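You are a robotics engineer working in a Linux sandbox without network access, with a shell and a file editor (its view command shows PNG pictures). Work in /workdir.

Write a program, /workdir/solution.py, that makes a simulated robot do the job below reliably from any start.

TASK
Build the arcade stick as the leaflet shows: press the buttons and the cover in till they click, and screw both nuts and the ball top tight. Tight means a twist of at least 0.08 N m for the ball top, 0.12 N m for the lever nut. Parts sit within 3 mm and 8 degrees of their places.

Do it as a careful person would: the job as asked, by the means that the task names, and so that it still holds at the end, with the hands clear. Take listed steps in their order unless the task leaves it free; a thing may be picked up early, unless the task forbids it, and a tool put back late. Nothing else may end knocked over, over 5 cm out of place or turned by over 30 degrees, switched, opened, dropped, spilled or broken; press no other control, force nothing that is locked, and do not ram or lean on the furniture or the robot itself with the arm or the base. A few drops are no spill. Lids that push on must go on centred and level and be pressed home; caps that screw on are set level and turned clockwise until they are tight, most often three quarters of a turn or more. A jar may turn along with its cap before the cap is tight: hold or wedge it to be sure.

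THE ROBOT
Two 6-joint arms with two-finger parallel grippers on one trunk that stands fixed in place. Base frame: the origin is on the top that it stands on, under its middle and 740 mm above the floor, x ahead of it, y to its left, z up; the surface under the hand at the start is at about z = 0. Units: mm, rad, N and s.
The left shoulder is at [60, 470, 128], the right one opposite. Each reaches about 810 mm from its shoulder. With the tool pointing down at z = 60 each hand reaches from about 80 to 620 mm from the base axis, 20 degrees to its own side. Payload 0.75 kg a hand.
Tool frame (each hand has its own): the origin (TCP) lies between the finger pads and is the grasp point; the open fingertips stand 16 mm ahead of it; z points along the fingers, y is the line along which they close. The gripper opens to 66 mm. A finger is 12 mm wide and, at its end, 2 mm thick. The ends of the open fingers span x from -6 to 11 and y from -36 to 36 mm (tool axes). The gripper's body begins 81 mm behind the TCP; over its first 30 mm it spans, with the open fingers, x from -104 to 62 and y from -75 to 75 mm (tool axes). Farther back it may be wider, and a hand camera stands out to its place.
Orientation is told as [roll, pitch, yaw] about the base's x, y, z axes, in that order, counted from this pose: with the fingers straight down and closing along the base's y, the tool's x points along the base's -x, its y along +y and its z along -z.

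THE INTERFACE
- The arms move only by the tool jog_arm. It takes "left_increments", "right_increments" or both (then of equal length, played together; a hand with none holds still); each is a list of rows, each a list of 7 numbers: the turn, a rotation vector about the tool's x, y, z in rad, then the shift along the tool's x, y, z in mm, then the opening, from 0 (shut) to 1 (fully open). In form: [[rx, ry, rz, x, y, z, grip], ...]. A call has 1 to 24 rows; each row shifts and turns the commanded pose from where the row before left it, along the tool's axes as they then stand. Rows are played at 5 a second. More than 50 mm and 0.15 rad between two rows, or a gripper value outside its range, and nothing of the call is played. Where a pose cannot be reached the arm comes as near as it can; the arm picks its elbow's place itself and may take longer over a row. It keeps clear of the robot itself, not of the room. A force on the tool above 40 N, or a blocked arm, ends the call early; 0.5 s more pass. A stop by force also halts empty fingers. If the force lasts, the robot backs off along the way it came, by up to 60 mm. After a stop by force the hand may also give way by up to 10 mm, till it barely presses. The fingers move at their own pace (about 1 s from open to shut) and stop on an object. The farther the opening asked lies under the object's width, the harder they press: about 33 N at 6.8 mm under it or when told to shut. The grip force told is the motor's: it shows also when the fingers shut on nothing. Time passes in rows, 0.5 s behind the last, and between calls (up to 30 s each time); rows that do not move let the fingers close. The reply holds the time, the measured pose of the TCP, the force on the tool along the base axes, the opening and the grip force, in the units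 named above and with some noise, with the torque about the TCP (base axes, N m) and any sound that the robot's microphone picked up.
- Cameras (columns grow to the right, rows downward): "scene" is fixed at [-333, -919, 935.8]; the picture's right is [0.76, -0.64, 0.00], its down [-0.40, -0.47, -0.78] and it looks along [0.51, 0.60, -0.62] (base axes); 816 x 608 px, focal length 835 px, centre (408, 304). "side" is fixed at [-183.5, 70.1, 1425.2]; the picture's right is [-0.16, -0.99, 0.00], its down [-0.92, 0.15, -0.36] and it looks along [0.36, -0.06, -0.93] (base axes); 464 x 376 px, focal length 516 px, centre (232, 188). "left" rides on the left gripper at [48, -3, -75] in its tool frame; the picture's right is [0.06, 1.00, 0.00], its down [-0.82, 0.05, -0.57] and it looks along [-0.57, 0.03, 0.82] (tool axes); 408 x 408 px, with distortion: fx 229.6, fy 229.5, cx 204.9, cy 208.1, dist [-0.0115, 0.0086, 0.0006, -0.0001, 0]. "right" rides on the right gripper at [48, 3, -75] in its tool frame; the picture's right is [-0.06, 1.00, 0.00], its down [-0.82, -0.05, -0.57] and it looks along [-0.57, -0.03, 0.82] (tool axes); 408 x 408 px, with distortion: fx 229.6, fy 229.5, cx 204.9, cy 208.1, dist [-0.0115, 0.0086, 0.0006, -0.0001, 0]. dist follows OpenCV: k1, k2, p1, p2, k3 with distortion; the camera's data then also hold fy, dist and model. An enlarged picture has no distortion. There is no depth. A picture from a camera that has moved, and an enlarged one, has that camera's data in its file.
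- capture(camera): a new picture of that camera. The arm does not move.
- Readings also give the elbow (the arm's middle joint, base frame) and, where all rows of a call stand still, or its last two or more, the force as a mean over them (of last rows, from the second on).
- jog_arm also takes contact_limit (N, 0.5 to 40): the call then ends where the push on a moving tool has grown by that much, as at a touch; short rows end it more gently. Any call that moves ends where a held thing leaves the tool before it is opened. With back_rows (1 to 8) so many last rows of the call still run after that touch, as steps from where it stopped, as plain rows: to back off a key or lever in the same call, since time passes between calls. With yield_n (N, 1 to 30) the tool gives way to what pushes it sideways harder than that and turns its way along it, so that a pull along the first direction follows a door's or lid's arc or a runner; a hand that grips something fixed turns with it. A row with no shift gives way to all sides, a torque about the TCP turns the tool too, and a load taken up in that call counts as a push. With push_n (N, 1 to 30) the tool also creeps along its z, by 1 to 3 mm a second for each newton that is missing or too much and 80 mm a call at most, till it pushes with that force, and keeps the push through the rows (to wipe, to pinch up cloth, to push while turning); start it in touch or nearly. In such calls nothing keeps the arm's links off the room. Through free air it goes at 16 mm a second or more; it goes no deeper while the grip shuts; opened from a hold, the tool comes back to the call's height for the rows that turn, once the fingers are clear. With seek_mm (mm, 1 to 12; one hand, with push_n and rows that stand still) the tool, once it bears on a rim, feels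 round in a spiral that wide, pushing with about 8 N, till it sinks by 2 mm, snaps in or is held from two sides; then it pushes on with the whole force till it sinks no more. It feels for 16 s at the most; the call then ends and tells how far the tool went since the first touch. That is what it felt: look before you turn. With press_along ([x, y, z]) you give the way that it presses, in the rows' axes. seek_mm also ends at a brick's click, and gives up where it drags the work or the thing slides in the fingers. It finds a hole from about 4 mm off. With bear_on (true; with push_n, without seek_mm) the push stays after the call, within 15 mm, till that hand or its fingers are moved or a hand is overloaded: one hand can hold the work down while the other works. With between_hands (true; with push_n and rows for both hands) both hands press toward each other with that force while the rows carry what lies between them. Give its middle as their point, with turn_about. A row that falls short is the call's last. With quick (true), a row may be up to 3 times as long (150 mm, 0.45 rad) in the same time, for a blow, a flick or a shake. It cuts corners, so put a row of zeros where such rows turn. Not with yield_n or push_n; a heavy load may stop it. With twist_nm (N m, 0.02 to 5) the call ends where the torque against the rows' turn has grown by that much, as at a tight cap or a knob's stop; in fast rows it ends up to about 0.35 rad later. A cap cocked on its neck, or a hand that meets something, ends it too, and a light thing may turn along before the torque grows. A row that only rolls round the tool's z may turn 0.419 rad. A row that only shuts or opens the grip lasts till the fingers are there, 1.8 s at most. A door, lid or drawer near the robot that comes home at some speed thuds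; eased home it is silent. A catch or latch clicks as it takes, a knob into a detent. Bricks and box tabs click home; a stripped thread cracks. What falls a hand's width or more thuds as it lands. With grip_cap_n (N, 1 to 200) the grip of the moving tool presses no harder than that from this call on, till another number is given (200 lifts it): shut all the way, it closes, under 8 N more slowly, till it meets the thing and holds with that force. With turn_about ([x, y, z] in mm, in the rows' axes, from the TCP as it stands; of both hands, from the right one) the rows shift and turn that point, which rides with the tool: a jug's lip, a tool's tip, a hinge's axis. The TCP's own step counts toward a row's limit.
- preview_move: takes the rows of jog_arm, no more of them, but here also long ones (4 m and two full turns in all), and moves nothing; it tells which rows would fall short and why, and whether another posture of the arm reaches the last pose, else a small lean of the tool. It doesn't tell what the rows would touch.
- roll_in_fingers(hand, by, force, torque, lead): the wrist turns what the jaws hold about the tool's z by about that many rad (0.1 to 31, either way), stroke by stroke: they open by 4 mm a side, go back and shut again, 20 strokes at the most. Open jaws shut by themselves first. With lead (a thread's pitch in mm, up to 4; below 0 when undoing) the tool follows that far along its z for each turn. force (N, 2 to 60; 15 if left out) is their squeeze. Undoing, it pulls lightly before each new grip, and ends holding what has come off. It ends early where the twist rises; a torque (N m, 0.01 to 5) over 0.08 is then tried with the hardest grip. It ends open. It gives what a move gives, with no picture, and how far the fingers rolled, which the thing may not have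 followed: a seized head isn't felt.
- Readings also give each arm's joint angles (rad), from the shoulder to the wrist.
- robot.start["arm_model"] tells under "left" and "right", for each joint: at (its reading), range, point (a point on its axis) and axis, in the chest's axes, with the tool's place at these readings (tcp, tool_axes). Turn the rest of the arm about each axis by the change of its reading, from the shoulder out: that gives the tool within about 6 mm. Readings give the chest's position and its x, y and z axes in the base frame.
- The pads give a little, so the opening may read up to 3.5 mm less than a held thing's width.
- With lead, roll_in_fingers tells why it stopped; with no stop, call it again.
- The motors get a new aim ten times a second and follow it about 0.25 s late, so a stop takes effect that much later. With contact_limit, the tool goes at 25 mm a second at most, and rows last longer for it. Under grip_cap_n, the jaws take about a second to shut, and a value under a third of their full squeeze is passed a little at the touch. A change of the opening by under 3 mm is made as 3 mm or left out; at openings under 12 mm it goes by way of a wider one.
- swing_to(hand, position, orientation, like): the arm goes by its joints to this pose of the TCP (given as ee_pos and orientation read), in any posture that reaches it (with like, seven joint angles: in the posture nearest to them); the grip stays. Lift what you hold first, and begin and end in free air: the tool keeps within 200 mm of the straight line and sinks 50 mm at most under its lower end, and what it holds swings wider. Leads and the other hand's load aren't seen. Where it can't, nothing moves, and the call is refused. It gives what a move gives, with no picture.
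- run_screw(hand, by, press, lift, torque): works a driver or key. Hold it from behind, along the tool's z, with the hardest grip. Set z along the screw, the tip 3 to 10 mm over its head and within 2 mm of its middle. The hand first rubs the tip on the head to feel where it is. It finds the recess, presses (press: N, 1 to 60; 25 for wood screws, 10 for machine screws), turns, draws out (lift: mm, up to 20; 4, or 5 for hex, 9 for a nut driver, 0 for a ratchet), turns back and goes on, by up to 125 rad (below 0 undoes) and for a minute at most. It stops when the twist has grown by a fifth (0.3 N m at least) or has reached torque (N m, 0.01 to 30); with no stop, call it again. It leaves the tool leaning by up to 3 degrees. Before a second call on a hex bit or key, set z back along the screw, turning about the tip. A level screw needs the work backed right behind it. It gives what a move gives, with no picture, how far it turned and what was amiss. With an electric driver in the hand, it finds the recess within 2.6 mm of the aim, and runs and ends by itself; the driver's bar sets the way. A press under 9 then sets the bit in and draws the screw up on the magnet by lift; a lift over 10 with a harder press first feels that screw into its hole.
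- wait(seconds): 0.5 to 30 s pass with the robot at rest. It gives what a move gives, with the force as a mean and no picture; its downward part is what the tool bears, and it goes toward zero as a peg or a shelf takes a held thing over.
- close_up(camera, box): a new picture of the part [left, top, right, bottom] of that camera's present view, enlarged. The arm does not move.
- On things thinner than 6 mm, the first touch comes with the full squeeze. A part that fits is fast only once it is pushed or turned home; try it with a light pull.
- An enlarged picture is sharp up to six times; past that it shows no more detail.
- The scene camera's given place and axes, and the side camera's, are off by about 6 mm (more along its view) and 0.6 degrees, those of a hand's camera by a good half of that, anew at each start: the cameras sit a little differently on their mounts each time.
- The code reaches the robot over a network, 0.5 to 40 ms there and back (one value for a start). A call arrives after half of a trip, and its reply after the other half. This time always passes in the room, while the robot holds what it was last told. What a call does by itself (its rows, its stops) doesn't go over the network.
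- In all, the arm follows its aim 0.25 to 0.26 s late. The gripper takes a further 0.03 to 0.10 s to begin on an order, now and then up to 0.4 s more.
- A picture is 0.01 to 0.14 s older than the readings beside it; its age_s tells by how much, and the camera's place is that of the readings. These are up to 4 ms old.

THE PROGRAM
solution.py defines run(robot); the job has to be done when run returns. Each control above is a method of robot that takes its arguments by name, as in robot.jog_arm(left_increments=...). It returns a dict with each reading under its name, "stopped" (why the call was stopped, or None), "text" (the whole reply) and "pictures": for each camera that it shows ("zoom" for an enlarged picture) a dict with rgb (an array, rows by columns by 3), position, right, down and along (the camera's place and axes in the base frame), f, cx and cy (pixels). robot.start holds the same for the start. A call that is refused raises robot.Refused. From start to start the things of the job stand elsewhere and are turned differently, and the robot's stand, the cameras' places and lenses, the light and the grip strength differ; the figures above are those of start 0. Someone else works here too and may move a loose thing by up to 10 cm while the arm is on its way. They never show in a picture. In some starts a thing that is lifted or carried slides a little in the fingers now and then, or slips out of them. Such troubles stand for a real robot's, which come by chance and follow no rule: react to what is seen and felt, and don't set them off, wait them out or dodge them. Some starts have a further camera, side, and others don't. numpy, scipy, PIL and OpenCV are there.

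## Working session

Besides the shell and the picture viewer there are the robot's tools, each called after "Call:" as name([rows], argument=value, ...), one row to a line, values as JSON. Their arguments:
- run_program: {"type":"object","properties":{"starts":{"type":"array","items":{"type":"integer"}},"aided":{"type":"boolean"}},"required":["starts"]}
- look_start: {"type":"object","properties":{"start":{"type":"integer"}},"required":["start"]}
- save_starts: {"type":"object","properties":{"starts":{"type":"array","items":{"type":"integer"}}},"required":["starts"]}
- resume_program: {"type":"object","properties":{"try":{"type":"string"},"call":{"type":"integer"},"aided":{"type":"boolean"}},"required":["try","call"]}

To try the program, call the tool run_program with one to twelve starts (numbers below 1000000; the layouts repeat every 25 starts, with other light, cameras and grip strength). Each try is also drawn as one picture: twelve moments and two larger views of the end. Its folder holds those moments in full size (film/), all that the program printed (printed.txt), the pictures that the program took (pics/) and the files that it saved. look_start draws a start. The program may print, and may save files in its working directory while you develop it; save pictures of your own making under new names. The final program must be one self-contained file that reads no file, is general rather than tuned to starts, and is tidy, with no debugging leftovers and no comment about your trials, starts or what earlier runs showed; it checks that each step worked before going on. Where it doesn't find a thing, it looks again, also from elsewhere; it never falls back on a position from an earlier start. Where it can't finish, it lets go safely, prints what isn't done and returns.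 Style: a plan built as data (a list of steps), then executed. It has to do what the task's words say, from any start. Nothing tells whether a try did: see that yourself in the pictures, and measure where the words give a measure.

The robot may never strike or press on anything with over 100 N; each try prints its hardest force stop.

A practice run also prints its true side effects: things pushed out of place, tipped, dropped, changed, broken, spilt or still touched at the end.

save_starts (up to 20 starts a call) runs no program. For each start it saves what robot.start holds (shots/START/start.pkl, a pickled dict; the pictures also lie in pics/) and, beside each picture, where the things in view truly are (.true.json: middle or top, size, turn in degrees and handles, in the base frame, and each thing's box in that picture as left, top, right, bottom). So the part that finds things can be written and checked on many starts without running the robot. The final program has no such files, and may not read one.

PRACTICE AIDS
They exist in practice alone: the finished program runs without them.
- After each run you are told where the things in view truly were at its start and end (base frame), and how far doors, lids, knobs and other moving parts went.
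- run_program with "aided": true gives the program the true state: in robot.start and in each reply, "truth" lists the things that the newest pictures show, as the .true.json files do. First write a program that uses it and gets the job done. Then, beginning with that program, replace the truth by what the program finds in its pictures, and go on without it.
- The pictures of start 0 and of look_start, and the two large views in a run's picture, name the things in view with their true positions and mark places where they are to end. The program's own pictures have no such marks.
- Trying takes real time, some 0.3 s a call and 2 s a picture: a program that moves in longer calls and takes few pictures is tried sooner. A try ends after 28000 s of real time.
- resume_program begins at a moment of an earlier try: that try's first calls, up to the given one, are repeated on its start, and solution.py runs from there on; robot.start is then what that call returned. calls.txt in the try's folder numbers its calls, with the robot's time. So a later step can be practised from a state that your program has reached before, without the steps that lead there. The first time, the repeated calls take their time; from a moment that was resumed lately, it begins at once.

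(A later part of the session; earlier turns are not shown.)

Call:
run_program(starts=[176,177,178,179,180,183,186,187,188,189,196,210])

```text
start 176: the simulator could not run this start; take another

start 177: the program ran to its end; ended at 1542 s after 862 calls; force stops 0; side effects: none; picture: runs/044_start177/film.png
truly, at the start (base frame, mm): arcade stick case middle [275.0, 35.0, 29.0], turned -90.0 degrees; lever unit middle [228.0, 417.0, 39.0], turned 44.0 degrees; shaft sleeve middle [491.0, 447.0, 16.0], turned -24.0 degrees; dust disc middle [408.0, 308.0, 9.0], turned -7.0 degrees; encoder board middle [540.0, 335.0, 7.0], turned 8.0 degrees; large push button middle [284.0, -260.0, 17.0], turned -90.0 degrees; large push button middle [427.0, 105.0, 13.0], turned -100.0 degrees; large push button middle [369.0, -437.0, 13.0], turned 17.0 degrees; large push button middle [365.0, -321.0, 17.0], turned 117.0 degrees; large push button middle [222.0, -198.0, 17.0], turned -90.0 degrees; large push button middle [346.0, -260.0, 17.0], turned -90.0 degrees; large push button middle [205.0, -442.0, 13.0], turned -138.0 degrees; large push button middle [89.0, -134.0, 13.0], turned -101.0 degrees; small push button middle [282.0, -436.0, 13.0], turned -102.0 degrees; small push button middle [284.0, -198.0, 17.0], turned -90.0 degrees; small push button middle [70.0, -217.0, 13.0], turned 93.0 degrees
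truly, at the end (base frame, mm): arcade stick case middle [278.0, 37.0, 29.0], turned -91.0 degrees; lever unit middle [253.0, 129.0, 58.0], turned 89.0 degrees; shaft sleeve middle [254.0, 129.0, 68.0], turned 51.0 degrees; dust disc middle [253.0, 129.0, 57.0], turned 97.0 degrees; encoder board middle [341.0, 117.0, 34.0], turned -91.0 degrees; large push button middle [261.0, 43.0, 46.0], turned 14.0 degrees; large push button middle [220.0, 44.0, 46.0], turned 154.0 degrees; large push button middle [273.0, 2.0, 46.0], turned -71.0 degrees; large push button middle [232.0, 3.0, 46.0], turned -63.0 degrees; large push button middle [231.0, -38.0, 46.0], turned 73.0 degrees; large push button middle [272.0, -39.0, 46.0], turned 165.0 degrees; large push button middle [223.0, -79.0, 46.0], turned 69.0 degrees; large push button middle [264.0, -80.0, 46.0], turned 106.0 degrees; small push button middle [339.0, -40.0, 46.0], turned -146.0 degrees; small push button middle [338.0, -81.0, 46.0], turned 177.0 degrees; small push button middle [340.0, 1.0, 46.0], turned -14.0 degrees
The arcade stick is built.

start 178: the simulator could not run this start; take another

start 179: the program ran to its end; ended at 1516 s after 837 calls; force stops 0; side effects: none; picture: runs/044_start179/film.png
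truly, at the start (base frame, mm): arcade stick case middle [275.0, -15.0, 29.0], turned -90.0 degrees; lever unit middle [320.0, 357.0, 39.0], turned -18.0 degrees; shaft sleeve middle [564.0, 297.0, 16.0], turned 68.0 degrees; dust disc middle [320.0, 474.0, 5.0], turned 58.0 degrees; encoder board middle [301.0, 242.0, 11.0], turned -90.0 degrees; large push button middle [284.0, -310.0, 17.0], turned -90.0 degrees; large push button middle [420.0, -61.0, 13.0], turned 34.0 degrees; large push button middle [416.0, -265.0, 17.0], turned -54.0 degrees; large push button middle [390.0, -396.0, 17.0], turned -179.0 degrees; large push button middle [107.0, -114.0, 13.0], turned -42.0 degrees; large push button middle [346.0, -310.0, 17.0], turned -90.0 degrees; large push button middle [506.0, -328.0, 13.0], turned 133.0 degrees; large push button middle [229.0, -472.0, 13.0], turned -149.0 degrees; small push button middle [227.0, -383.0, 17.0], turned 155.0 degrees; small push button middle [284.0, -248.0, 17.0], turned -90.0 degrees; small push button middle [412.0, -467.0, 13.0], turned -5.0 degrees
truly, at the end (base frame, mm): arcade stick case middle [276.0, -14.0, 29.0], turned -90.0 degrees; lever unit middle [250.0, 78.0, 58.0], turned 90.0 degrees; shaft sleeve middle [250.0, 78.0, 68.0], turned 112.0 degrees; dust disc middle [249.0, 78.0, 57.0], turned 148.0 degrees; encoder board middle [338.0, 69.0, 34.0], turned -90.0 degrees; large push button middle [259.0, -8.0, 46.0], turned 31.0 degrees; large push button middle [218.0, -8.0, 46.0], turned 154.0 degrees; large push button middle [271.0, -49.0, 46.0], turned -131.0 degrees; large push button middle [230.0, -49.0, 46.0], turned -74.0 degrees; large push button middle [230.0, -90.0, 46.0], turned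 92.0 degrees; large push button middle [271.0, -90.0, 46.0], turned 167.0 degrees; large push button middle [223.0, -131.0, 46.0], turned 0.0 degrees; large push button middle [264.0, -131.0, 46.0], turned 135.0 degrees; small push button middle [338.0, -131.0, 46.0], turned 36.0 degrees; small push button middle [338.0, -90.0, 46.0], turned -165.0 degrees; small push button middle [338.0, -49.0, 46.0], turned -20.0 degrees
The arcade stick is built.

start 180: the simulator could not run this start; take another

start 183: the program ran to its end; ended at 1609 s after 889 calls; force stops 0; side effects: none; picture: runs/044_start183/film.png
truly, at the start (base frame, mm): arcade stick case middle [275.0, -15.0, 29.0], turned -90.0 degrees; lever unit middle [256.0, 363.0, 39.0], turned 66.0 degrees; shaft sleeve middle [155.0, 129.0, 16.0], turned 144.0 degrees; dust disc middle [559.0, 264.0, 5.0], turned -99.0 degrees; encoder board middle [364.0, 291.0, 11.0], turned -58.0 degrees; large push button middle [284.0, -310.0, 17.0], turned -90.0 degrees; large push button middle [423.0, 42.0, 13.0], turned 85.0 degrees; large push button middle [121.0, -296.0, 13.0], turned 50.0 degrees; large push button middle [524.0, -326.0, 13.0], turned 153.0 degrees; large push button middle [430.0, -281.0, 17.0], turned -168.0 degrees; large push button middle [346.0, -310.0, 17.0], turned -90.0 degrees; large push button middle [421.0, -389.0, 17.0], turned -32.0 degrees; large push button middle [254.0, -359.0, 17.0], turned -16.0 degrees; small push button middle [149.0, -199.0, 13.0], turned -162.0 degrees; small push button middle [284.0, -248.0, 17.0], turned -90.0 degrees; small push button middle [220.0, -436.0, 13.0], turned -90.0 degrees
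truly, at the end (base frame, mm): arcade stick case middle [276.0, -15.0, 29.0], turned -90.0 degrees; lever unit middle [250.0, 77.0, 58.0], turned -90.0 degrees; shaft sleeve middle [250.0, 76.0, 68.0], turned 127.0 degrees; dust disc middle [250.0, 76.0, 57.0], turned -69.0 degrees; encoder board middle [338.0, 67.0, 34.0], turned -90.0 degrees; large push button middle [259.0, -9.0, 46.0], turned 29.0 degrees; large push button middle [218.0, -9.0, 46.0], turned 67.0 degrees; large push button middle [230.0, -50.0, 46.0], turned 171.0 degrees; large push button middle [271.0, -50.0, 46.0], turned 67.0 degrees; large push button middle [230.0, -91.0, 46.0], turned 56.0 degrees; large push button middle [271.0, -91.0, 46.0], turned 165.0 degrees; large push button middle [223.0, -132.0, 46.0], turned 134.0 degrees; large push button middle [264.0, -132.0, 46.0], turned -120.0 degrees; small push button middle [338.0, -91.0, 46.0], turned 152.0 degrees; small push button middle [338.0, -50.0, 46.0], turned -150.0 degrees; small push button middle [338.0, -132.0, 46.0], turned -64.0 degrees
The arcade stick is built.

start 186: the simulator could not run this start; take another

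start 187: the program ran to its end; ended at 1551 s after 883 calls; force stops 0; side effects: none; picture: runs/044_start187/film.png
truly, at the start (base frame, mm): arcade stick case middle [290.0, -26.0, 29.0], turned -91.0 degrees; lever unit middle [374.0, 451.0, 35.0], turned 171.0 degrees; shaft sleeve middle [43.0, 243.0, 16.0], turned 82.0 degrees; dust disc middle [436.0, 41.0, 5.0], turned -3.0 degrees; encoder board middle [305.0, 219.0, 11.0], turned 96.0 degrees; large push button middle [277.0, -305.0, 17.0], turned -93.0 degrees; large push button middle [347.0, -227.0, 17.0], turned -90.0 degrees; large push button middle [400.0, -318.0, 17.0], turned 162.0 degrees; large push button middle [422.0, -377.0, 17.0], turned -136.0 degrees; large push button middle [555.0, -306.0, 13.0], turned 98.0 degrees; large push button middle [338.0, -308.0, 17.0], turned -93.0 degrees; large push button middle [463.0, -285.0, 13.0], turned -93.0 degrees; large push button middle [236.0, -355.0, 17.0], turned 114.0 degrees; small push button middle [128.0, -89.0, 13.0], turned 83.0 degrees; small push button middle [279.0, -243.0, 17.0], turned -93.0 degrees; small push button middle [352.0, -398.0, 17.0], turned 42.0 degrees
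truly, at the end (base frame, mm): arcade stick case middle [291.0, -26.0, 29.0], turned -91.0 degrees; lever unit middle [266.0, 68.0, 58.0], turned -91.0 degrees; shaft sleeve middle [267.0, 68.0, 68.0], turned -95.0 degrees; dust disc middle [267.0, 68.0, 57.0], turned -31.0 degrees; encoder board middle [355.0, 55.0, 34.0], turned 89.0 degrees; large push button middle [275.0, -19.0, 46.0], turned 24.0 degrees; large push button middle [234.0, -18.0, 46.0], turned -17.0 degrees; large push button middle [286.0, -60.0, 46.0], turned 70.0 degrees; large push button middle [245.0, -60.0, 46.0], turned 58.0 degrees; large push button middle [244.0, -101.0, 46.0], turned 65.0 degrees; large push button middle [285.0, -101.0, 46.0], turned 159.0 degrees; large push button middle [277.0, -142.0, 46.0], turned -169.0 degrees; large push button middle [236.0, -141.0, 46.0], turned -8.0 degrees; small push button middle [352.0, -103.0, 46.0], turned -24.0 degrees; small push button middle [353.0, -62.0, 46.0], turned -154.0 degrees; small push button middle [351.0, -144.0, 46.0], turned -92.0 degrees
The arcade stick is built.

start 188: the simulator could not run this start; take another

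start 189: the simulator could not run this start; take another

start 196: the program ran to its end; ended at 2035 s after 1050 calls; force stops 0; side effects: none; picture: runs/044_start196/film.png
truly, at the start (base frame, mm): arcade stick case middle [269.0, -30.0, 29.0], turned -89.0 degrees; lever unit middle [222.0, 337.0, 39.0], turned -101.0 degrees; shaft sleeve middle [236.0, 151.0, 16.0], turned -68.0 degrees; dust disc middle [534.0, 250.0, 5.0], turned -7.0 degrees; encoder board middle [599.0, 334.0, 7.0], turned -121.0 degrees; large push button middle [284.0, -310.0, 17.0], turned -90.0 degrees; large push button middle [413.0, -223.0, 17.0], turned 87.0 degrees; large push button middle [200.0, -396.0, 17.0], turned -142.0 degrees; large push button middle [491.0, -263.0, 13.0], turned 30.0 degrees; large push button middle [409.0, -63.0, 13.0], turned 110.0 degrees; large push button middle [346.0, -310.0, 17.0], turned -90.0 degrees; large push button middle [406.0, -276.0, 17.0], turned -86.0 degrees; large push button middle [376.0, -461.0, 13.0], turned 155.0 degrees; small push button middle [303.0, -397.0, 17.0], turned -155.0 degrees; small push button middle [284.0, -248.0, 17.0], turned -90.0 degrees; small push button middle [510.0, -373.0, 13.0], turned 96.0 degrees
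truly, at the end (base frame, mm): arcade stick case middle [271.0, -34.0, 29.0], turned -87.0 degrees; lever unit middle [239.0, 56.0, 58.0], turned 94.0 degrees; shaft sleeve middle [236.0, 151.0, 16.0], turned -68.0 degrees; dust disc middle [534.0, 250.0, 5.0], turned -7.0 degrees; encoder board middle [328.0, 51.0, 34.0], turned 93.0 degrees; large push button middle [253.0, -29.0, 46.0], turned 34.0 degrees; large push button middle [212.0, -31.0, 46.0], turned 168.0 degrees; large push button middle [227.0, -72.0, 46.0], turned 69.0 degrees; large push button middle [267.0, -69.0, 46.0], turned -67.0 degrees; large push button middle [229.0, -113.0, 46.0], turned 159.0 degrees; large push button middle [270.0, -110.0, 46.0], turned 169.0 degrees; large push button middle [224.0, -154.0, 46.0], turned -147.0 degrees; small push button middle [339.0, -148.0, 46.0], turned 72.0 degrees; small push button middle [337.0, -107.0, 46.0], turned -161.0 degrees; small push button middle [334.0, -66.0, 46.0], turned 70.0 degrees; bay cover middle [328.0, 51.0, 49.0], turned -87.0 degrees
Trying again: the yellow button has moved
Trying again: the lever unit has slipped out
Trying again: the nut has slipped out
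Trying again: the right hand cannot reach there
Trying again: the case is not where it was
Trying again: the nut has slipped out
Trying again: the nut has slipped out
Trying again: the nut has slipped out
Trying again: the nut has slipped out
Trying again: the fingers have wandered off the nut
Trying again: the fingers have wandered off the nut
Trying again: the nut does not get tight
Stopped: the nut could not be fitted
Not done: nut, sleeve, dust disc, ball top

start 210: the program ran to its end; ended at 1757 s after 959 calls; force stops 0; side effects: none; picture: runs/044_start210/film.png
truly, at the start (base frame, mm): arcade stick case middle [260.0, 29.0, 29.0], turned -86.0 degrees; lever unit middle [245.0, 409.0, 39.0], turned -98.0 degrees; shaft sleeve middle [435.0, 378.0, 20.0], turned 132.0 degrees; dust disc middle [492.0, 421.0, 5.0], turned -177.0 degrees; encoder board middle [322.0, 538.0, 7.0], turned 59.0 degrees; large push button middle [284.0, -260.0, 17.0], turned -90.0 degrees; large push button middle [404.0, -328.0, 17.0], turned -54.0 degrees; large push button middle [178.0, -421.0, 13.0], turned -168.0 degrees; large push button middle [278.0, -415.0, 13.0], turned 3.0 degrees; large push button middle [427.0, -29.0, 13.0], turned -80.0 degrees; large push button middle [346.0, -260.0, 17.0], turned -90.0 degrees; large push button middle [432.0, -245.0, 17.0], turned 99.0 degrees; large push button middle [415.0, -108.0, 13.0], turned -116.0 degrees; small push button middle [166.0, -272.0, 13.0], turned 135.0 degrees; small push button middle [284.0, -198.0, 17.0], turned -90.0 degrees; small push button middle [504.0, -195.0, 13.0], turned 3.0 degrees
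truly, at the end (base frame, mm): arcade stick case middle [260.0, 31.0, 29.0], turned -86.0 degrees; lever unit middle [227.0, 121.0, 58.0], turned 94.0 degrees; shaft sleeve middle [227.0, 120.0, 68.0], turned -132.0 degrees; dust disc middle [227.0, 121.0, 57.0], turned -86.0 degrees; encoder board middle [314.0, 118.0, 34.0], turned 95.0 degrees; large push button middle [242.0, 36.0, 46.0], turned 19.0 degrees; large push button middle [201.0, 33.0, 46.0], turned 55.0 degrees; large push button middle [216.0, -7.0, 46.0], turned -5.0 degrees; large push button middle [257.0, -4.0, 46.0], turned -98.0 degrees; large push button middle [219.0, -48.0, 46.0], turned 57.0 degrees; large push button middle [260.0, -45.0, 46.0], turned 154.0 degrees; large push button middle [216.0, -90.0, 46.0], turned -32.0 degrees; large push button middle [256.0, -87.0, 46.0], turned 130.0 degrees; small push button middle [327.0, -40.0, 46.0], turned 109.0 degrees; small push button middle [324.0, 1.0, 46.0], turned -162.0 degrees; small push button middle [330.0, -81.0, 46.0], turned 68.0 degrees
Trying again: the yellow button has turned in the fingers
The arcade stick is built.
```

```bash
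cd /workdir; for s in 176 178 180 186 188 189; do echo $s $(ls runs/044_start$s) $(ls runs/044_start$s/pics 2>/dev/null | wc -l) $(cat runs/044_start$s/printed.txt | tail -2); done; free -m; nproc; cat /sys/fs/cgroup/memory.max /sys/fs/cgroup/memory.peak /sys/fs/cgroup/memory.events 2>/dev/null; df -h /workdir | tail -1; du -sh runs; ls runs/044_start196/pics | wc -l
```

```text
176 pics printed.txt solution.py 144
178 pics printed.txt solution.py 144
180 pics printed.txt solution.py 144
186 pics printed.txt solution.py 144
188 pics printed.txt solution.py 144
189 pics printed.txt solution.py 144
               total        used        free      shared  buff/cache   available
Mem:            3984         322        3727          13         117        3661
Swap:              0           0           0
2
/dev/vda        252G  9.6G   72G  12% /
7.8G	runs
574
```

View /workdir/runs/044_start196/film.png

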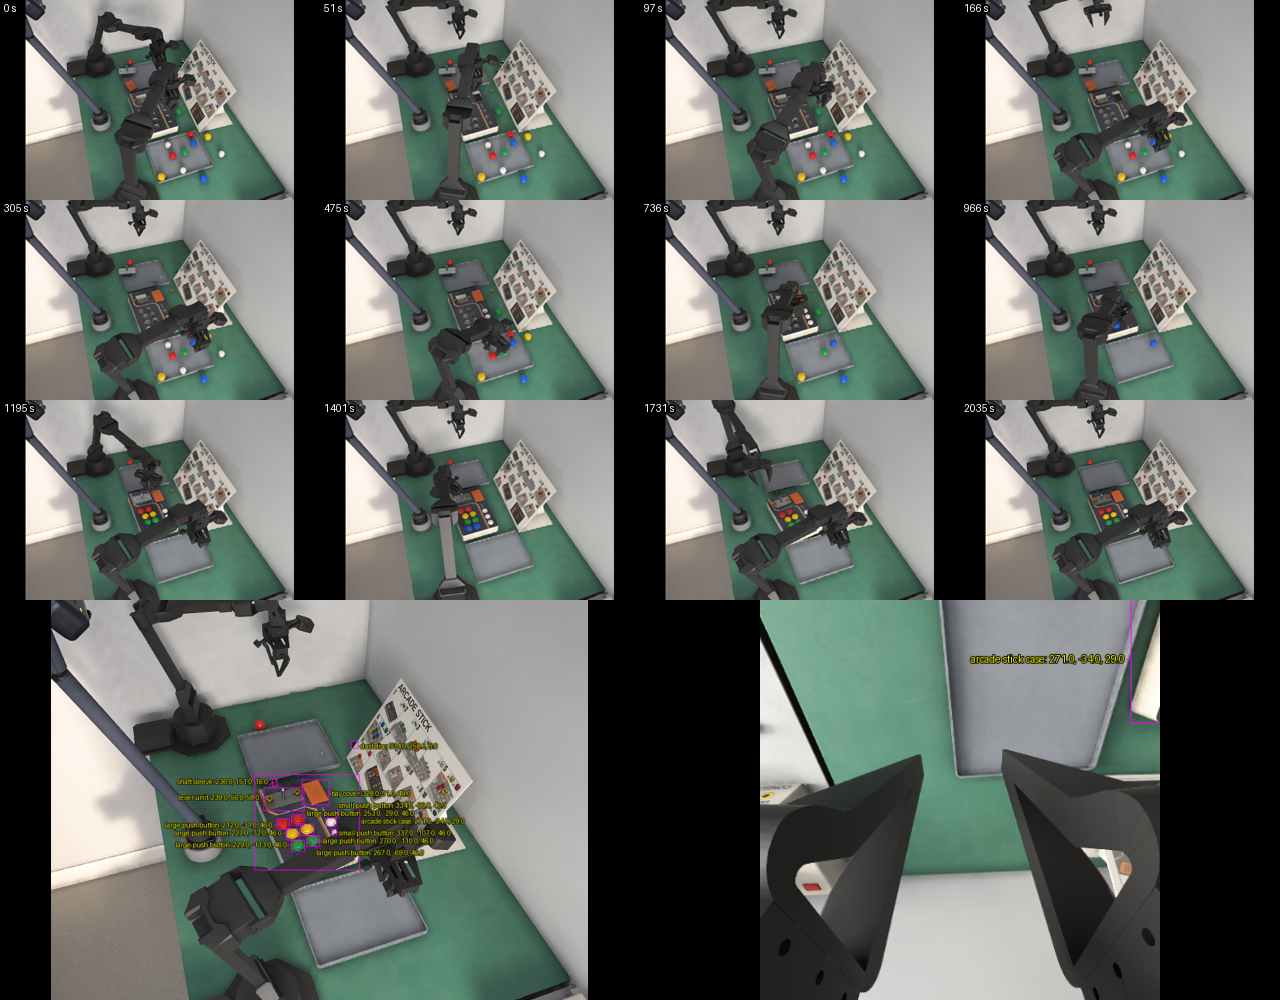

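```bash
cd /workdir; free -m; wc -l src/*.py solution.py; ls runs | tail -15; cat runs/044_start196/printed.txt | tail -40
```

```text
               total        used        free      shared  buff/cache   available
Mem:            3984         341        3692          13         148        3643
Swap:              0           0           0
   222 src/a_geometry.py
   229 src/b_vision.py
   462 src/c_parts.py
   488 src/d_hand.py
   234 src/e_room.py
   151 src/f_bench.py
   448 src/g_skills.py
   253 src/h_fit.py
    98 src/i_job.py
  2557 solution.py
  5142 total
043_start156
043_start157
043_start185
044_start176
044_start177
044_start178
044_start179
044_start180
044_start183
044_start186
044_start187
044_start188
044_start189
044_start196
044_start210
Trying again: the yellow button has moved
Trying again: the lever unit has slipped out
Trying again: the nut has slipped out
Trying again: the right hand cannot reach there
Trying again: the case is not where it was
Trying again: the nut has slipped out
Trying again: the nut has slipped out
Trying again: the nut has slipped out
Trying again: the nut has slipped out
Trying again: the fingers have wandered off the nut
Trying again: the fingers have wandered off the nut
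Trying again: the nut does not get tight
Stopped: the nut could not be fitted
Not done: nut, sleeve, dust disc, ball top
```

```bash
cd /workdir; cat src/h_fit.py
```

```text
# ---------------------------------------------------------------- fitting parts to the case

RELAY_COST = 14.0
AIMS = [(0, 0), (0, 0), (1.3, 0), (-1.3, 0), (0, 1.1), (0, -1.1)]
TWIST_MARGIN = 0.12
THREAD_PITCH = 1.0


@dataclass
class Step:
    kind: Kind
    method: str             # lay, click or screw
    seat: np.ndarray        # on the case, or on the part named as the base
    entry: float            # how far over the seat the part first meets anything
    release: float = 0.0    # how far over the seat the fingers let go
    caught: float = 0.0     # from how far over the seat the part slides home by itself
    base: Kind = None
    twist: float = 0.0      # what a screwed part is tightened to
    stroke: float = 0.0     # how far the wrist may turn there


class Fitter(Juggler):
    """Brings parts to their seats, fastens them and checks them."""

    def seat_of(self, step):
        bases = [thing.pose for thing in self.room.fitted if thing.kind is step.base]
        return bases[0] @ step.seat if bases else step.seat

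    def seating(self, hand, step, in_hand):
        """The best turn of a part on its seat, as a cost and the part's pose on the case."""
        form, seat = step.kind.form, self.room.case @ self.seat_of(step)
        tips = carry(seat @ inverse(in_hand), UP * TIP)[2]
        if tips < CASE_HEIGHT - 8 and lean_of(in_hand) > 25 * DEG:     # the fingers would not fit into the pocket
            return np.inf, None
        cost, placed = self.placing(hand, form.grip.width, in_hand, seat, np.arange(0, 6.28, form.symmetry or 15 * DEG),
                                    (max(step.release, CASE_HEIGHT + 3 - tips), step.entry + 30), step.stroke)
        return cost, None if placed is None else inverse(self.room.case) @ placed

    def onward(self, step, grasp):
        """What it takes to get a part from a grasp to its seat."""
        held = Thing(step.kind, inverse(grasp.on_part), grip=grasp.grip)
        if held.from_top:
            return min(self.seating(grasp.hand, step, held.pose)[0], RELAY_COST)
        return RELAY_COST + min([40] + [take.cost for take in self.takes(self.other(grasp.hand), held)])

    def choices(self, step):
        """Grasps of the parts for a step, the best first."""
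        found, onward = [], {}
        for lean in LEANS:
            while found and found[0][0] < np.abs(lean) @ LEAN_COST + 2:
                yield found.pop(0)[1]
            for thing, hand in product(self.room.parts(step.kind), self.hands):
                for grasp in self.grasps(hand, thing, lean):
                    key = hand, *np.round(grasp.on_part[0 if step.kind.form.symmetry else 2:3, :3], 2).flat
                    if key not in onward:
                        onward[key] = self.onward(step, grasp)
                    found.append((grasp.cost + onward[key] + 20 * max(0.0, 0.2 - thing.merit), grasp))
            found.sort(key=lambda entry: entry[0])
        yield from (grasp for _, grasp in found)

    def take(self, step):
        """Picks up a part for a step."""
        self.search(step.kind)
        for grasp in islice(self.choices(step), 40):
            self.take_turn(grasp.hand)
            if grasp.hand.permits(grasp.postures):
                note("grasp", grasp.hand.side, grasp.thing.place, grasp.cost, grasp.opening, lean_of(grasp.on_part) / DEG, True)
                return self.pick(grasp)
        thing = self.room.parts(step.kind)[0]
        self.examine(step.kind, thing.middle)
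        raise Trouble(f"the fingers find no room round the {step.kind.name}")

    def fetch(self, step):
        """Leaves the busy hand holding the part of a step so that it can seat it."""
        form = step.kind.form
        upright = [inverse(form.grip.tool(yaw)) for yaw in form.grip.yaws[:2]]
        for _ in range(6):
            if self.busy.held is None:
                self.take(step)
            hand, held = self.busy, self.busy.held
            if step.kind is BALL:
                self.orient_ball(hand)
            if (held.sure or step.kind is BALL) and not held.from_top:
                self.hand_over(hand)
            elif held.sure and self.seating(hand, step, held.pose)[0] < RELAY_COST + 4:
                return
            else:
                costs = {taker: min(self.seating(taker, step, way)[0] for way in upright) for taker in self.hands}
                self.put_down(hand, hand if costs[hand] < RELAY_COST or not held.sure else min(costs, key=costs.get))
        raise Trouble(f"no hand gets a good hold of the {step.kind.name}")

    def find_case(self, hand, view, seated=None):
        """The pose of the case as this hand's camera sees it; a part that is held, or just seated, hides some of it."""
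        room = self.room
        covers = [] if seated is None else [(seated.pose, seated.kind.form.solids)]
        covers += [(inverse(room.case) @ hand.pose @ hand.held.pose, hand.held.kind.form.solids)] if hand.held else []
        into, sigma = inverse(view.pose) @ room.case, (4, 4, 2, 0.2 * DEG, 0.2 * DEG, 1 * DEG)
        fit = fit_case(view, into, sigma, CLOSE_SEARCH[2:], room.fitted, covers)
        if fit.share < 0.6 or length((fit.seen - into)[:3, 3]) > 2.5:
            starts = [fit.seen] + [into @ shift(*spot) for spot in spots(12, 0)[::2]]
            fit = best_fit(fit_case(view, start, sigma, CLOSE_SEARCH, room.fitted, covers) for start in starts)
        note("  case", twist_of(inverse(into) @ fit.seen) / [1, 1, 1, DEG, DEG, DEG], fit.matched, fit.tried)
        if fit.share < (0.4 if length((fit.seen - into)[:3, 3]) < 5 else 0.55):
            raise CaseLost("the case is not where it was")
        room.place_case(view.pose @ fit.seen)
        return view.pose @ fit.seen

    def hover(self, hand, step):
        """Brings the held part high over its seat; gives its pose there on the case."""
        placed = self.seating(hand, step, hand.held.pose)[1]
        if placed is None:
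            raise Trouble(f"the {hand.side} hand cannot seat the {step.kind.name}")
        self.travel(hand, hand.reach(raised(self.room.case @ placed, step.entry + 30) @ inverse(hand.held.pose)))
        if self.feel(hand, (0.5, 0.5, 0.5)) > 12 * DEG:
            raise Trouble(f"the {step.kind.name} has turned in the fingers")
        return placed

    def line_up(self, hand, step, placed, aim):
        """Brings the held part just over its seat; gives the pose of the tool with the part seated."""
        case = self.find_case(hand, hand.look())
        for tolerance in np.linspace(0.6, 1.4, 8):
            hand.go(hand.line(raised(case @ placed, step.entry + 3.5) @ inverse(hand.held.pose) @ shift(*aim, 0), 8))
            case = self.find_case(hand, hand.look())
            tool = case @ placed @ inverse(hand.held.pose) @ shift(*aim, 0)
            note("off", hand.miss(tool) - UP * step.entry)
            if length(hand.miss(tool)[:2]) < tolerance:
                break
        return tool

    def sink(self, hand, step, tool):
        """Lowers the part into its seat; tells whether it went in."""
        for depth in np.linspace(step.entry, step.release, int((step.entry - step.release) / 9) + 2)[1:]:
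            hand.follow(hand.line(raised(tool, depth - 1), 3))
            note("down", depth, hand.miss(tool), hand.reading("force"))
            if hand.miss(tool)[2] > depth + 2.5:
                return hand.miss(tool)[2] < step.caught
        return True

    def start_thread(self, hand, step, tool):
        """Turns the part on its thread under a light push; a pull tells whether the thread has taken."""
        hand.follow(hand.line(raised(tool, step.entry - 4), 2))
        note("touch", hand.miss(tool), hand.reading("force"))
        axis, path = shift(*(tool @ hand.held.pose)[:3, 3]), [hand.joints]
        for t in eased(step.stroke / 0.13):
            turned = axis @ level(0, 0, step.entry - 4, -t * step.stroke) @ inverse(axis) @ tool
            path.append(hand.joints_for(turned, path[-1]))
        hand.follow(path[1:])
        low = hand.pose
        note("turned", hand.miss(turned), hand.reading("force"))
        for pull in (2.0, 4.0, 7.0):
            hand.follow(hand.line(raised(low, pull), 2))
            note("pulled", hand.miss(low), hand.reading("force"))
            if hand.reading("force")[2] < -8:
                hand.follow(hand.line(low, 2))
                return True
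        return False

    def insert(self, hand, step):
        """Leaves the held part on its seat, or started on its thread; gives its pose on the case."""
        for aim in AIMS:
            placed = self.hover(hand, step)
            tool = self.line_up(hand, step, placed, aim)
            if (self.start_thread if step.method == "screw" else self.sink)(hand, step, tool):
                self.let_go(hand, step.entry - step.release + 30)
                return placed
            hand.follow(hand.line(raised(pose(hand.pose[:3, :3], tool[:3, 3]), step.entry + 8), 6))
        hand.held.sure = False
        raise Trouble(f"the {step.kind.name} does not go onto its seat")

    def stand_over(self, place):
        """Brings open fingers straight over a place; those of the busy hand, if it gets there."""
        for hand, spin in product((self.busy, self.other(self.busy)), (0, 30, -30, 60, -60, 120, -120, 180)):
            high, low = (hand.reach(tool_pose(place + UP * height, yaw_of(hand.pose) + spin * DEG)) for height in (45, 12))
            if high is not None and low is not None and self.gap(hand, [high], FULL_OPENING) > 10:
                self.take_turn(hand)
                hand.jaws = 1.0
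                self.travel(hand, high)
                return hand
        raise Trouble("no hand gets over the seat")

    def inspect(self, step, placed):
        """Looks at a seat; gives the pose on the case of the part that is there, or None."""
        form = step.kind.form
        hand = self.stand_over(carry(self.room.case @ placed, UP * max(form.height, -placed[2, 3])))
        case = self.find_case(hand, hand.look(), Thing(step.kind, placed))
        view = hand.look(AHEAD_BOX)
        into = inverse(view.pose) @ case
        covers = [(into @ place, solids) for place, solids in self.room.on_case()]
        covers += [(into, [CASE_BODY])] * (step.kind is not BOARD)
        heights = np.arange(0, (step.entry if step.method == "screw" else 0) + 1, 2.5)
        fit = max((search_form(view, form, into @ raised(placed, height), loose_sigma(form, 0.2 * DEG), (2, 2), covers)
                   for height in heights), key=lambda fit: fit.matched)
        note("seated", twist_of(inverse(into @ placed) @ fit.seen) / [1, 1, 1, DEG, DEG, DEG], fit.matched, fit.tried,
             step.kind.has_colour(*colours_of(view, form, fit.seen)))
        doubt = (0.2, 0.2, 6) if step.method == "screw" else (2, 2, 0.3)
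        return inverse(into) @ weigh(form, fit.seen, into @ placed, doubt) if fit.share > 0.5 else None

    def snapped(self):
        return any(hand.snaps for hand in self.hands)

    def press(self, hand, step, placed):
        """Presses on the part with shut fingers till it snaps in."""
        top = carry(self.room.case @ placed, UP * step.kind.form.height)
        tool = pose(hand.pose[:3, :3], top) @ shift(-PAD_MIDDLE, 0, -TIP)
        hand.set_opening(0)
        hand.settle(raised(tool, 9), 1.8)
        hand.follow(hand.line(raised(tool, -2), 3))
        for force in (9, 15, 21, 26, 31):
            if not self.snapped():
                hand.push(force - 6, force)
                note("push", force, hand.miss(tool), hand.reading("force"), hand.snaps)
        hand.go(hand.line(raised(tool, 25), 10))
        if not self.snapped():
            raise Trouble(f"the {step.kind.name} did not click")

    def screw(self, hand, step, placed):
        """Runs a started part down its thread and tightens it."""
        form, opening = step.kind.form, step.kind.form.grip.width + 8
        # The wrist's axis stands a little off the thread's, which keeps the part away from the edge of the pads.
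        middle = np.array([np.cos(step.stroke / 2), np.sin(step.stroke / 2), 0])
        on_part = tool_pose(UP * (TIP + 3.5), 0) @ shift(*middle * -5 * max(0.0, middle[0]))
        turned = self.seating(hand, step, inverse(on_part))[1]
        if turned is None:
            raise Trouble(f"the {hand.side} hand cannot turn the {step.kind.name}")
        hand.jaws = opening / FULL_OPENING
        over = step.entry + form.height
        self.travel(hand, hand.reach(raised(self.room.case @ turned @ on_part, over + 6)))
        tool = self.find_case(hand, hand.look(), Thing(step.kind, placed)) @ turned @ on_part
        left = (inverse(self.seat_of(step)) @ placed)[2, 3]
        hand.settle(raised(tool, over), 1.3)
        hand.settle(raised(tool, max(left, 0)), 1.3, 5.0, (1, 1, 0.5))
        hand.relax()
        wrist = hand.joints[5]
        while left > -5:
            goal = raised(tool, max(left, 0))
            note("left", left, hand.miss(goal), hand.reading("force"))
            if length(hand.miss(goal)[:2]) > 4:
                raise Trouble(f"the fingers have wandered off the {step.kind.name}")
            angle = hand.strokes(step.stroke, goal[:3, 3])
            note("     ", angle, hand.miss(goal), hand.reading("force"), hand.reading("wrist_torque")[2], hand.width)
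            if not hand.holds(form.grip):
                raise Trouble(f"the {step.kind.name} is not between the fingers")
            hand.wind_back(wrist, opening)
            if angle is None:
                tight = hand.tighten(step.twist + TWIST_MARGIN) and hand.holds(form.grip)
                hand.wind_back(hand.joints[5] if tight else wrist, opening)
                if tight:
                    hand.rise(over + 10, 7.0)
                    return
            left -= THREAD_PITCH * (angle or 1.0) / (2 * np.pi)
        raise Trouble(f"the {step.kind.name} does not get tight")
```

```bash
cd /workdir; cat src/i_job.py; sed -n 1,140p src/b_vision.py
```

```text
# ---------------------------------------------------------------- the job

ATTEMPTS = 10
SETBACKS = Trouble, ValueError, cv2.error   # the last two: a picture or a posture that leaves nothing to work on


class Job(Fitter):
    """Works through a plan, and gets over mishaps on the way."""

    def get_clear(self, hand):
        """Opens a hand that has nothing proper in its fingers, and lifts it off the work."""
        with suppress(*SETBACKS):
            hand.set_opening(0 if hand.held else max(hand.width + 8, 30))
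        if hand.empty():
            hand.held = None
        if self.gap(hand, [hand.joints], hand.width, hand.held) < 15 or hand.pose[2, 3] < 70:
            hand.rise(50)

    def recover(self, trouble, kind, seated):
        """Gets the hand clear, and finds again what is lost."""
        hand = self.busy
        place = hand.pose[:3, 3] * (1, 1, 0)
        with suppress(*SETBACKS):
            self.get_clear(hand)
        if isinstance(trouble, CaseLost):
            self.search_for_case(hand)
        if hand.held is None and self.missing(kind) > seated:
            self.look_round(place + UP * self.room.top(place), kind)

    def carry_out(self, step):
        placed, troubles = None, []
        for hand in self.hands:
            hand.snaps = 0
        for _ in range(ATTEMPTS):
            try:
                if placed is None:
                    self.fetch(step)
                    placed = self.insert(self.busy, step)
                found = self.inspect(step, placed)
                if found is None:
                    placed = None
                    raise Trouble(f"the {step.kind.name} is not on its seat")
                if step.method != "lay":
                    (self.press if step.method == "click" else self.screw)(self.busy, step, found)
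                self.room.fitted.append(Thing(step.kind, found if step.method == "lay" else placed))
                return
            except SETBACKS as trouble:
                print(f"Trying again: {trouble}")
                if self.busy.held and str(trouble) in troubles:
                    self.busy.held.sure = False     # it is then laid down and taken anew
                troubles.append(str(trouble))
                with suppress(*SETBACKS):
                    self.recover(trouble, step.kind, placed is not None)
        raise Defeat(f"the {step.kind.name} could not be fitted")

    def withdraw(self):
        """Sets down what is still held, and takes both hands away from the work."""
        for hand in self.busy, self.other(self.busy):
            with suppress(*SETBACKS):
                if hand.held is not None:
                    self.put_down(hand, hand)
            with suppress(*SETBACKS):
                self.park(hand)


def note(*words):
    pass


def seat(spot, z):
    return level(*spot, z)


LEVER_SPOT, BOARD_SPOT = (LEVER_POCKET.x, LEVER_POCKET.y), (BOARD_POCKET.x, BOARD_POCKET.y)
PLAN = ([Step(BOARD, "lay", seat(BOARD_SPOT, -23.2), 23), Step(COVER, "click", seat(BOARD_SPOT, -7), 7, 3)]
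        + [Step(WHITE, "click", seat(hole, -17), 17, 6, 10) for hole in SMALL_HOLES]
        + [Step(kind, "click", seat(hole, -17), 17, 6, 10)
           for kind, hole in zip((RED, RED, YELLOW, YELLOW, GREEN, GREEN, BLUE, BLUE), LARGE_HOLES)]
        + [Step(LEVER, "lay", seat(LEVER_SPOT, -27.2), 27.2)]
        + [Step(NUT, "screw", seat(stud, 2.2), 5, twist=0.12, stroke=4 * ROLL_STEP) for stud in STUDS]
        + [Step(kind, "lay", shift(0, 0, 29.3), 40, caught=27, base=LEVER) for kind in (SLEEVE, DISC)]
        + [Step(BALL, "screw", shift(0, 0, 61.3), 8, base=LEVER, twist=0.08, stroke=10 * ROLL_STEP)])


def run(robot):
    job = Job(robot)
    try:
        job.calibrate()
        job.survey()
        for step in PLAN:
            job.carry_out(step)
    except (*SETBACKS, Defeat) as reason:
        print(f"Stopped: {reason}")
    job.withdraw()
    left = [step.kind.name for step in PLAN[len(job.room.fitted):]]
    print(f"Not done: {', '.join(left)}" if left else "The arcade stick is built.")


# ---------------------------------------------------------------- pictures

TONES = np.float32([[1 / 3, 2, -1], [1 / 3, 0, 2], [1 / 3, -2, -1]])    # lightness, warmth and greenness


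class View:
    """A picture, its lens, and the pose of its camera."""

    def __init__(self, picture):
        self.rgb = picture["rgb"]
        self.focal = np.array([picture["f"], picture.get("fy", picture["f"])])
        self.centre = np.array([picture["cx"], picture["cy"]]) - 0.5
        self.dist = np.array(picture.get("dist", np.zeros(5)), float)
        self.told = from_axes([picture["right"], picture["down"], picture["along"]], picture["position"])
        self.pose = self.told
        self.joints = None
        self.free = np.ones(self.rgb.shape[:2], np.float32)
        self.smooth = cv2.GaussianBlur(self.rgb.astype(np.float32), (0, 0), 0.6) + 20
        self.tones = np.log(self.smooth) @ TONES
        self.glare = cv2.erode(np.float32(self.smooth.min(2) > 262), np.ones((3, 3)))

    def pixels(self, points):
        """Where points given in the camera's frame show."""
        flat = points[..., :2] / np.maximum(points[..., 2:], 1)
        x, y = flat[..., :1], flat[..., 1:]
        r2 = np.minimum(x * x + y * y, 3)
        k1, k2, p1, p2, k3 = self.dist
        skew = np.concatenate([2 * p1 * x * y + p2 * (r2 + 2 * x * x), p1 * (r2 + 2 * y * y) + 2 * p2 * x * y], -1)
        return (flat * (1 + r2 * (k1 + r2 * (k2 + r2 * k3))) + skew) * self.focal + self.centre

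    def sample(self, image, pixels, border=cv2.BORDER_REPLICATE):
        if not pixels.size:
            return np.zeros(pixels.shape[:-1] + image.shape[2:], np.float32)
        grid = np.atleast_3d(pixels.astype(np.float32)).reshape(len(pixels), -1, 2)
        values = cv2.remap(image, grid, None, cv2.INTER_LINEAR, borderMode=border)
        return values.reshape(pixels.shape[:-1] + image.shape[2:])

    def rays(self, pixels):
        """Roughly the directions in the room in which pixels look."""
        return np.c_[(pixels - self.centre) / self.focal, np.ones(len(pixels))] @ self.pose[:3, :3].T

    def shows(self, points):
        """Which points of the camera's frame are in the picture and not behind the fingers."""
        return (points[..., 2] > 20) & (self.sample(self.free, self.pixels(points), cv2.BORDER_CONSTANT) > 0.99)

    def tells(self, points):
        """Which points show, and not in the midst of a glare."""
        return self.shows(points) & (self.sample(self.glare, self.pixels(points)) < 0.5)

    def cover(self, polygon, margin):
        corners = np.round(np.clip(self.pixels(polygon), -4000, 4000)).astype(np.int32)
        cv2.fillPoly(self.free, [corners], 0)
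        cv2.polylines(self.free, [corners], True, 0, max(1, int(2 * margin)))


@dataclass
class Fit:
    """A model's pose in the camera's frame, with how well its edges were found."""
    seen: np.ndarray
    weight: np.ndarray
    matched: int
    tried: int

    @property
    def share(self):
        return self.matched / max(self.tried, 1)

    def certainty(self, shift_floor, turn_floor, scale):
        """The matrix that measures a small change of the pose in spreads, none less than the floors."""
        floor = np.diag(np.repeat([shift_floor, turn_floor], 3) ** 2)
        doubt = np.linalg.inv(self.weight + np.diag([1e-3] * 3 + [10] * 3)) * scale ** 2 + floor
        return np.linalg.cholesky(np.linalg.inv(doubt)).T


def best_fit(fits):
    return max(fits, key=lambda fit: fit.share)


def edge_pixels(view, rows, seen):
    """Where rows of point and tangent show, with the normals of their edges in the picture."""
    pixels = view.pixels(carry(seen, rows[:, :3]))
    along = unit(view.pixels(carry(seen, rows[:, :3] + 0.1 * rows[:, 3:6])) - pixels)
    return pixels, along[:, ::-1] * (-1, 1)


def find_edges(view, pixels, normals, contrast, reach):
    """The likeliest edge along each normal: its offset and how far it is to be trusted."""
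    offsets = np.arange(-int(4 * reach) - 3, int(4 * reach) + 4) * 0.5
    colours = view.sample(view.smooth, pixels[:, None] + offsets[:, None] * normals[:, None])
    tones = colours / colours.mean(1, keepdims=True) @ TONES
    change, offsets = tones[:, 2:] - tones[:, :-2], offsets[1:-1]
    strength = np.where(contrast.any(1)[:, None], np.maximum((change * contrast[:, None]).sum(2), 0), length(change))
    peak = (strength[:, 1:-1] >= strength[:, :-2]) & (strength[:, 1:-1] > strength[:, 2:])
    score = (np.minimum(strength, 0.25 + 0.1 * strength) * np.exp(-0.5 * (offsets / reach) ** 2))[:, 1:-1] * peak
    row, best = np.arange(len(pixels)), score.argmax(1)
    before, top, after = (strength[row, best + k] for k in range(3))
    fine = 0.25 * np.clip((before - after) / (before - 2 * top + after - 1e-9), -1, 1)
    return offsets[best + 1] + fine, peak[row, best] * np.clip((top - 0.02) / 0.1, 0, 1)


def fit_edges(view, edges, prior, sigma, reaches, start=None):
    """Moves a model onto the picture's edges.

    edges(seen) gives rows of point, tangent and expected contrast in the model's frame; prior is the
    expected pose in the camera's frame, and reaches are the search widths in pixels.  sigma is the
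    prior's spread along the model's axes, or a matrix whose columns are the ways in which it may move.
    """
    seen = prior if start is None else start
    ways = np.diag(sigma) if np.ndim(sigma) == 1 else sigma
    stiffness = np.linalg.inv(ways @ ways.T)
    rows = None
    for stage, reach in enumerate(reaches):
        if stage % 2 == 0:
            rows = edges(seen)
        if len(rows) < 6:
            return Fit(seen, np.zeros((6, 6)), 0, len(rows))
        points = rows[:, :3]
        pixels, normals = edge_pixels(view, rows, seen)
        offsets, trust = find_edges(view, pixels, normals, rows[:, 6:], reach)
        goals = pixels + offsets[:, None] * normals
        for _ in range(3):
            spots = carry(seen, points)
            miss = ((view.pixels(spots) - goals) * normals).sum(1)
            pull = normals * view.focal / spots[:, 2:]
            pull = np.c_[pull, -(pull * spots[:, :2]).sum(1) / spots[:, 2]] @ seen[:3, :3]
            slope = np.c_[pull, np.cross(points, pull)]
            share = trust / (1 + (3 * miss / reach) ** 2) ** 2 / max(1, reach / 2) ** 2
            weight = slope.T @ (slope * share[:, None])
            gradient = slope.T @ (share * miss) + stiffness @ twist_of(inverse(prior) @ seen)
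            seen = seen @ twist(-np.linalg.solve(weight + stiffness, gradient))
    return Fit(seen, weight, int(((trust > 0.15) & (np.abs(miss) < reaches[-1] / 2)).sum()), len(rows))


def with_contrast(rows, contrast=(0.0, 0.0, 0.0)):
    return np.c_[rows, np.tile(contrast, (len(rows), 1))]


def flatten(view, seen, xs, ys):
```

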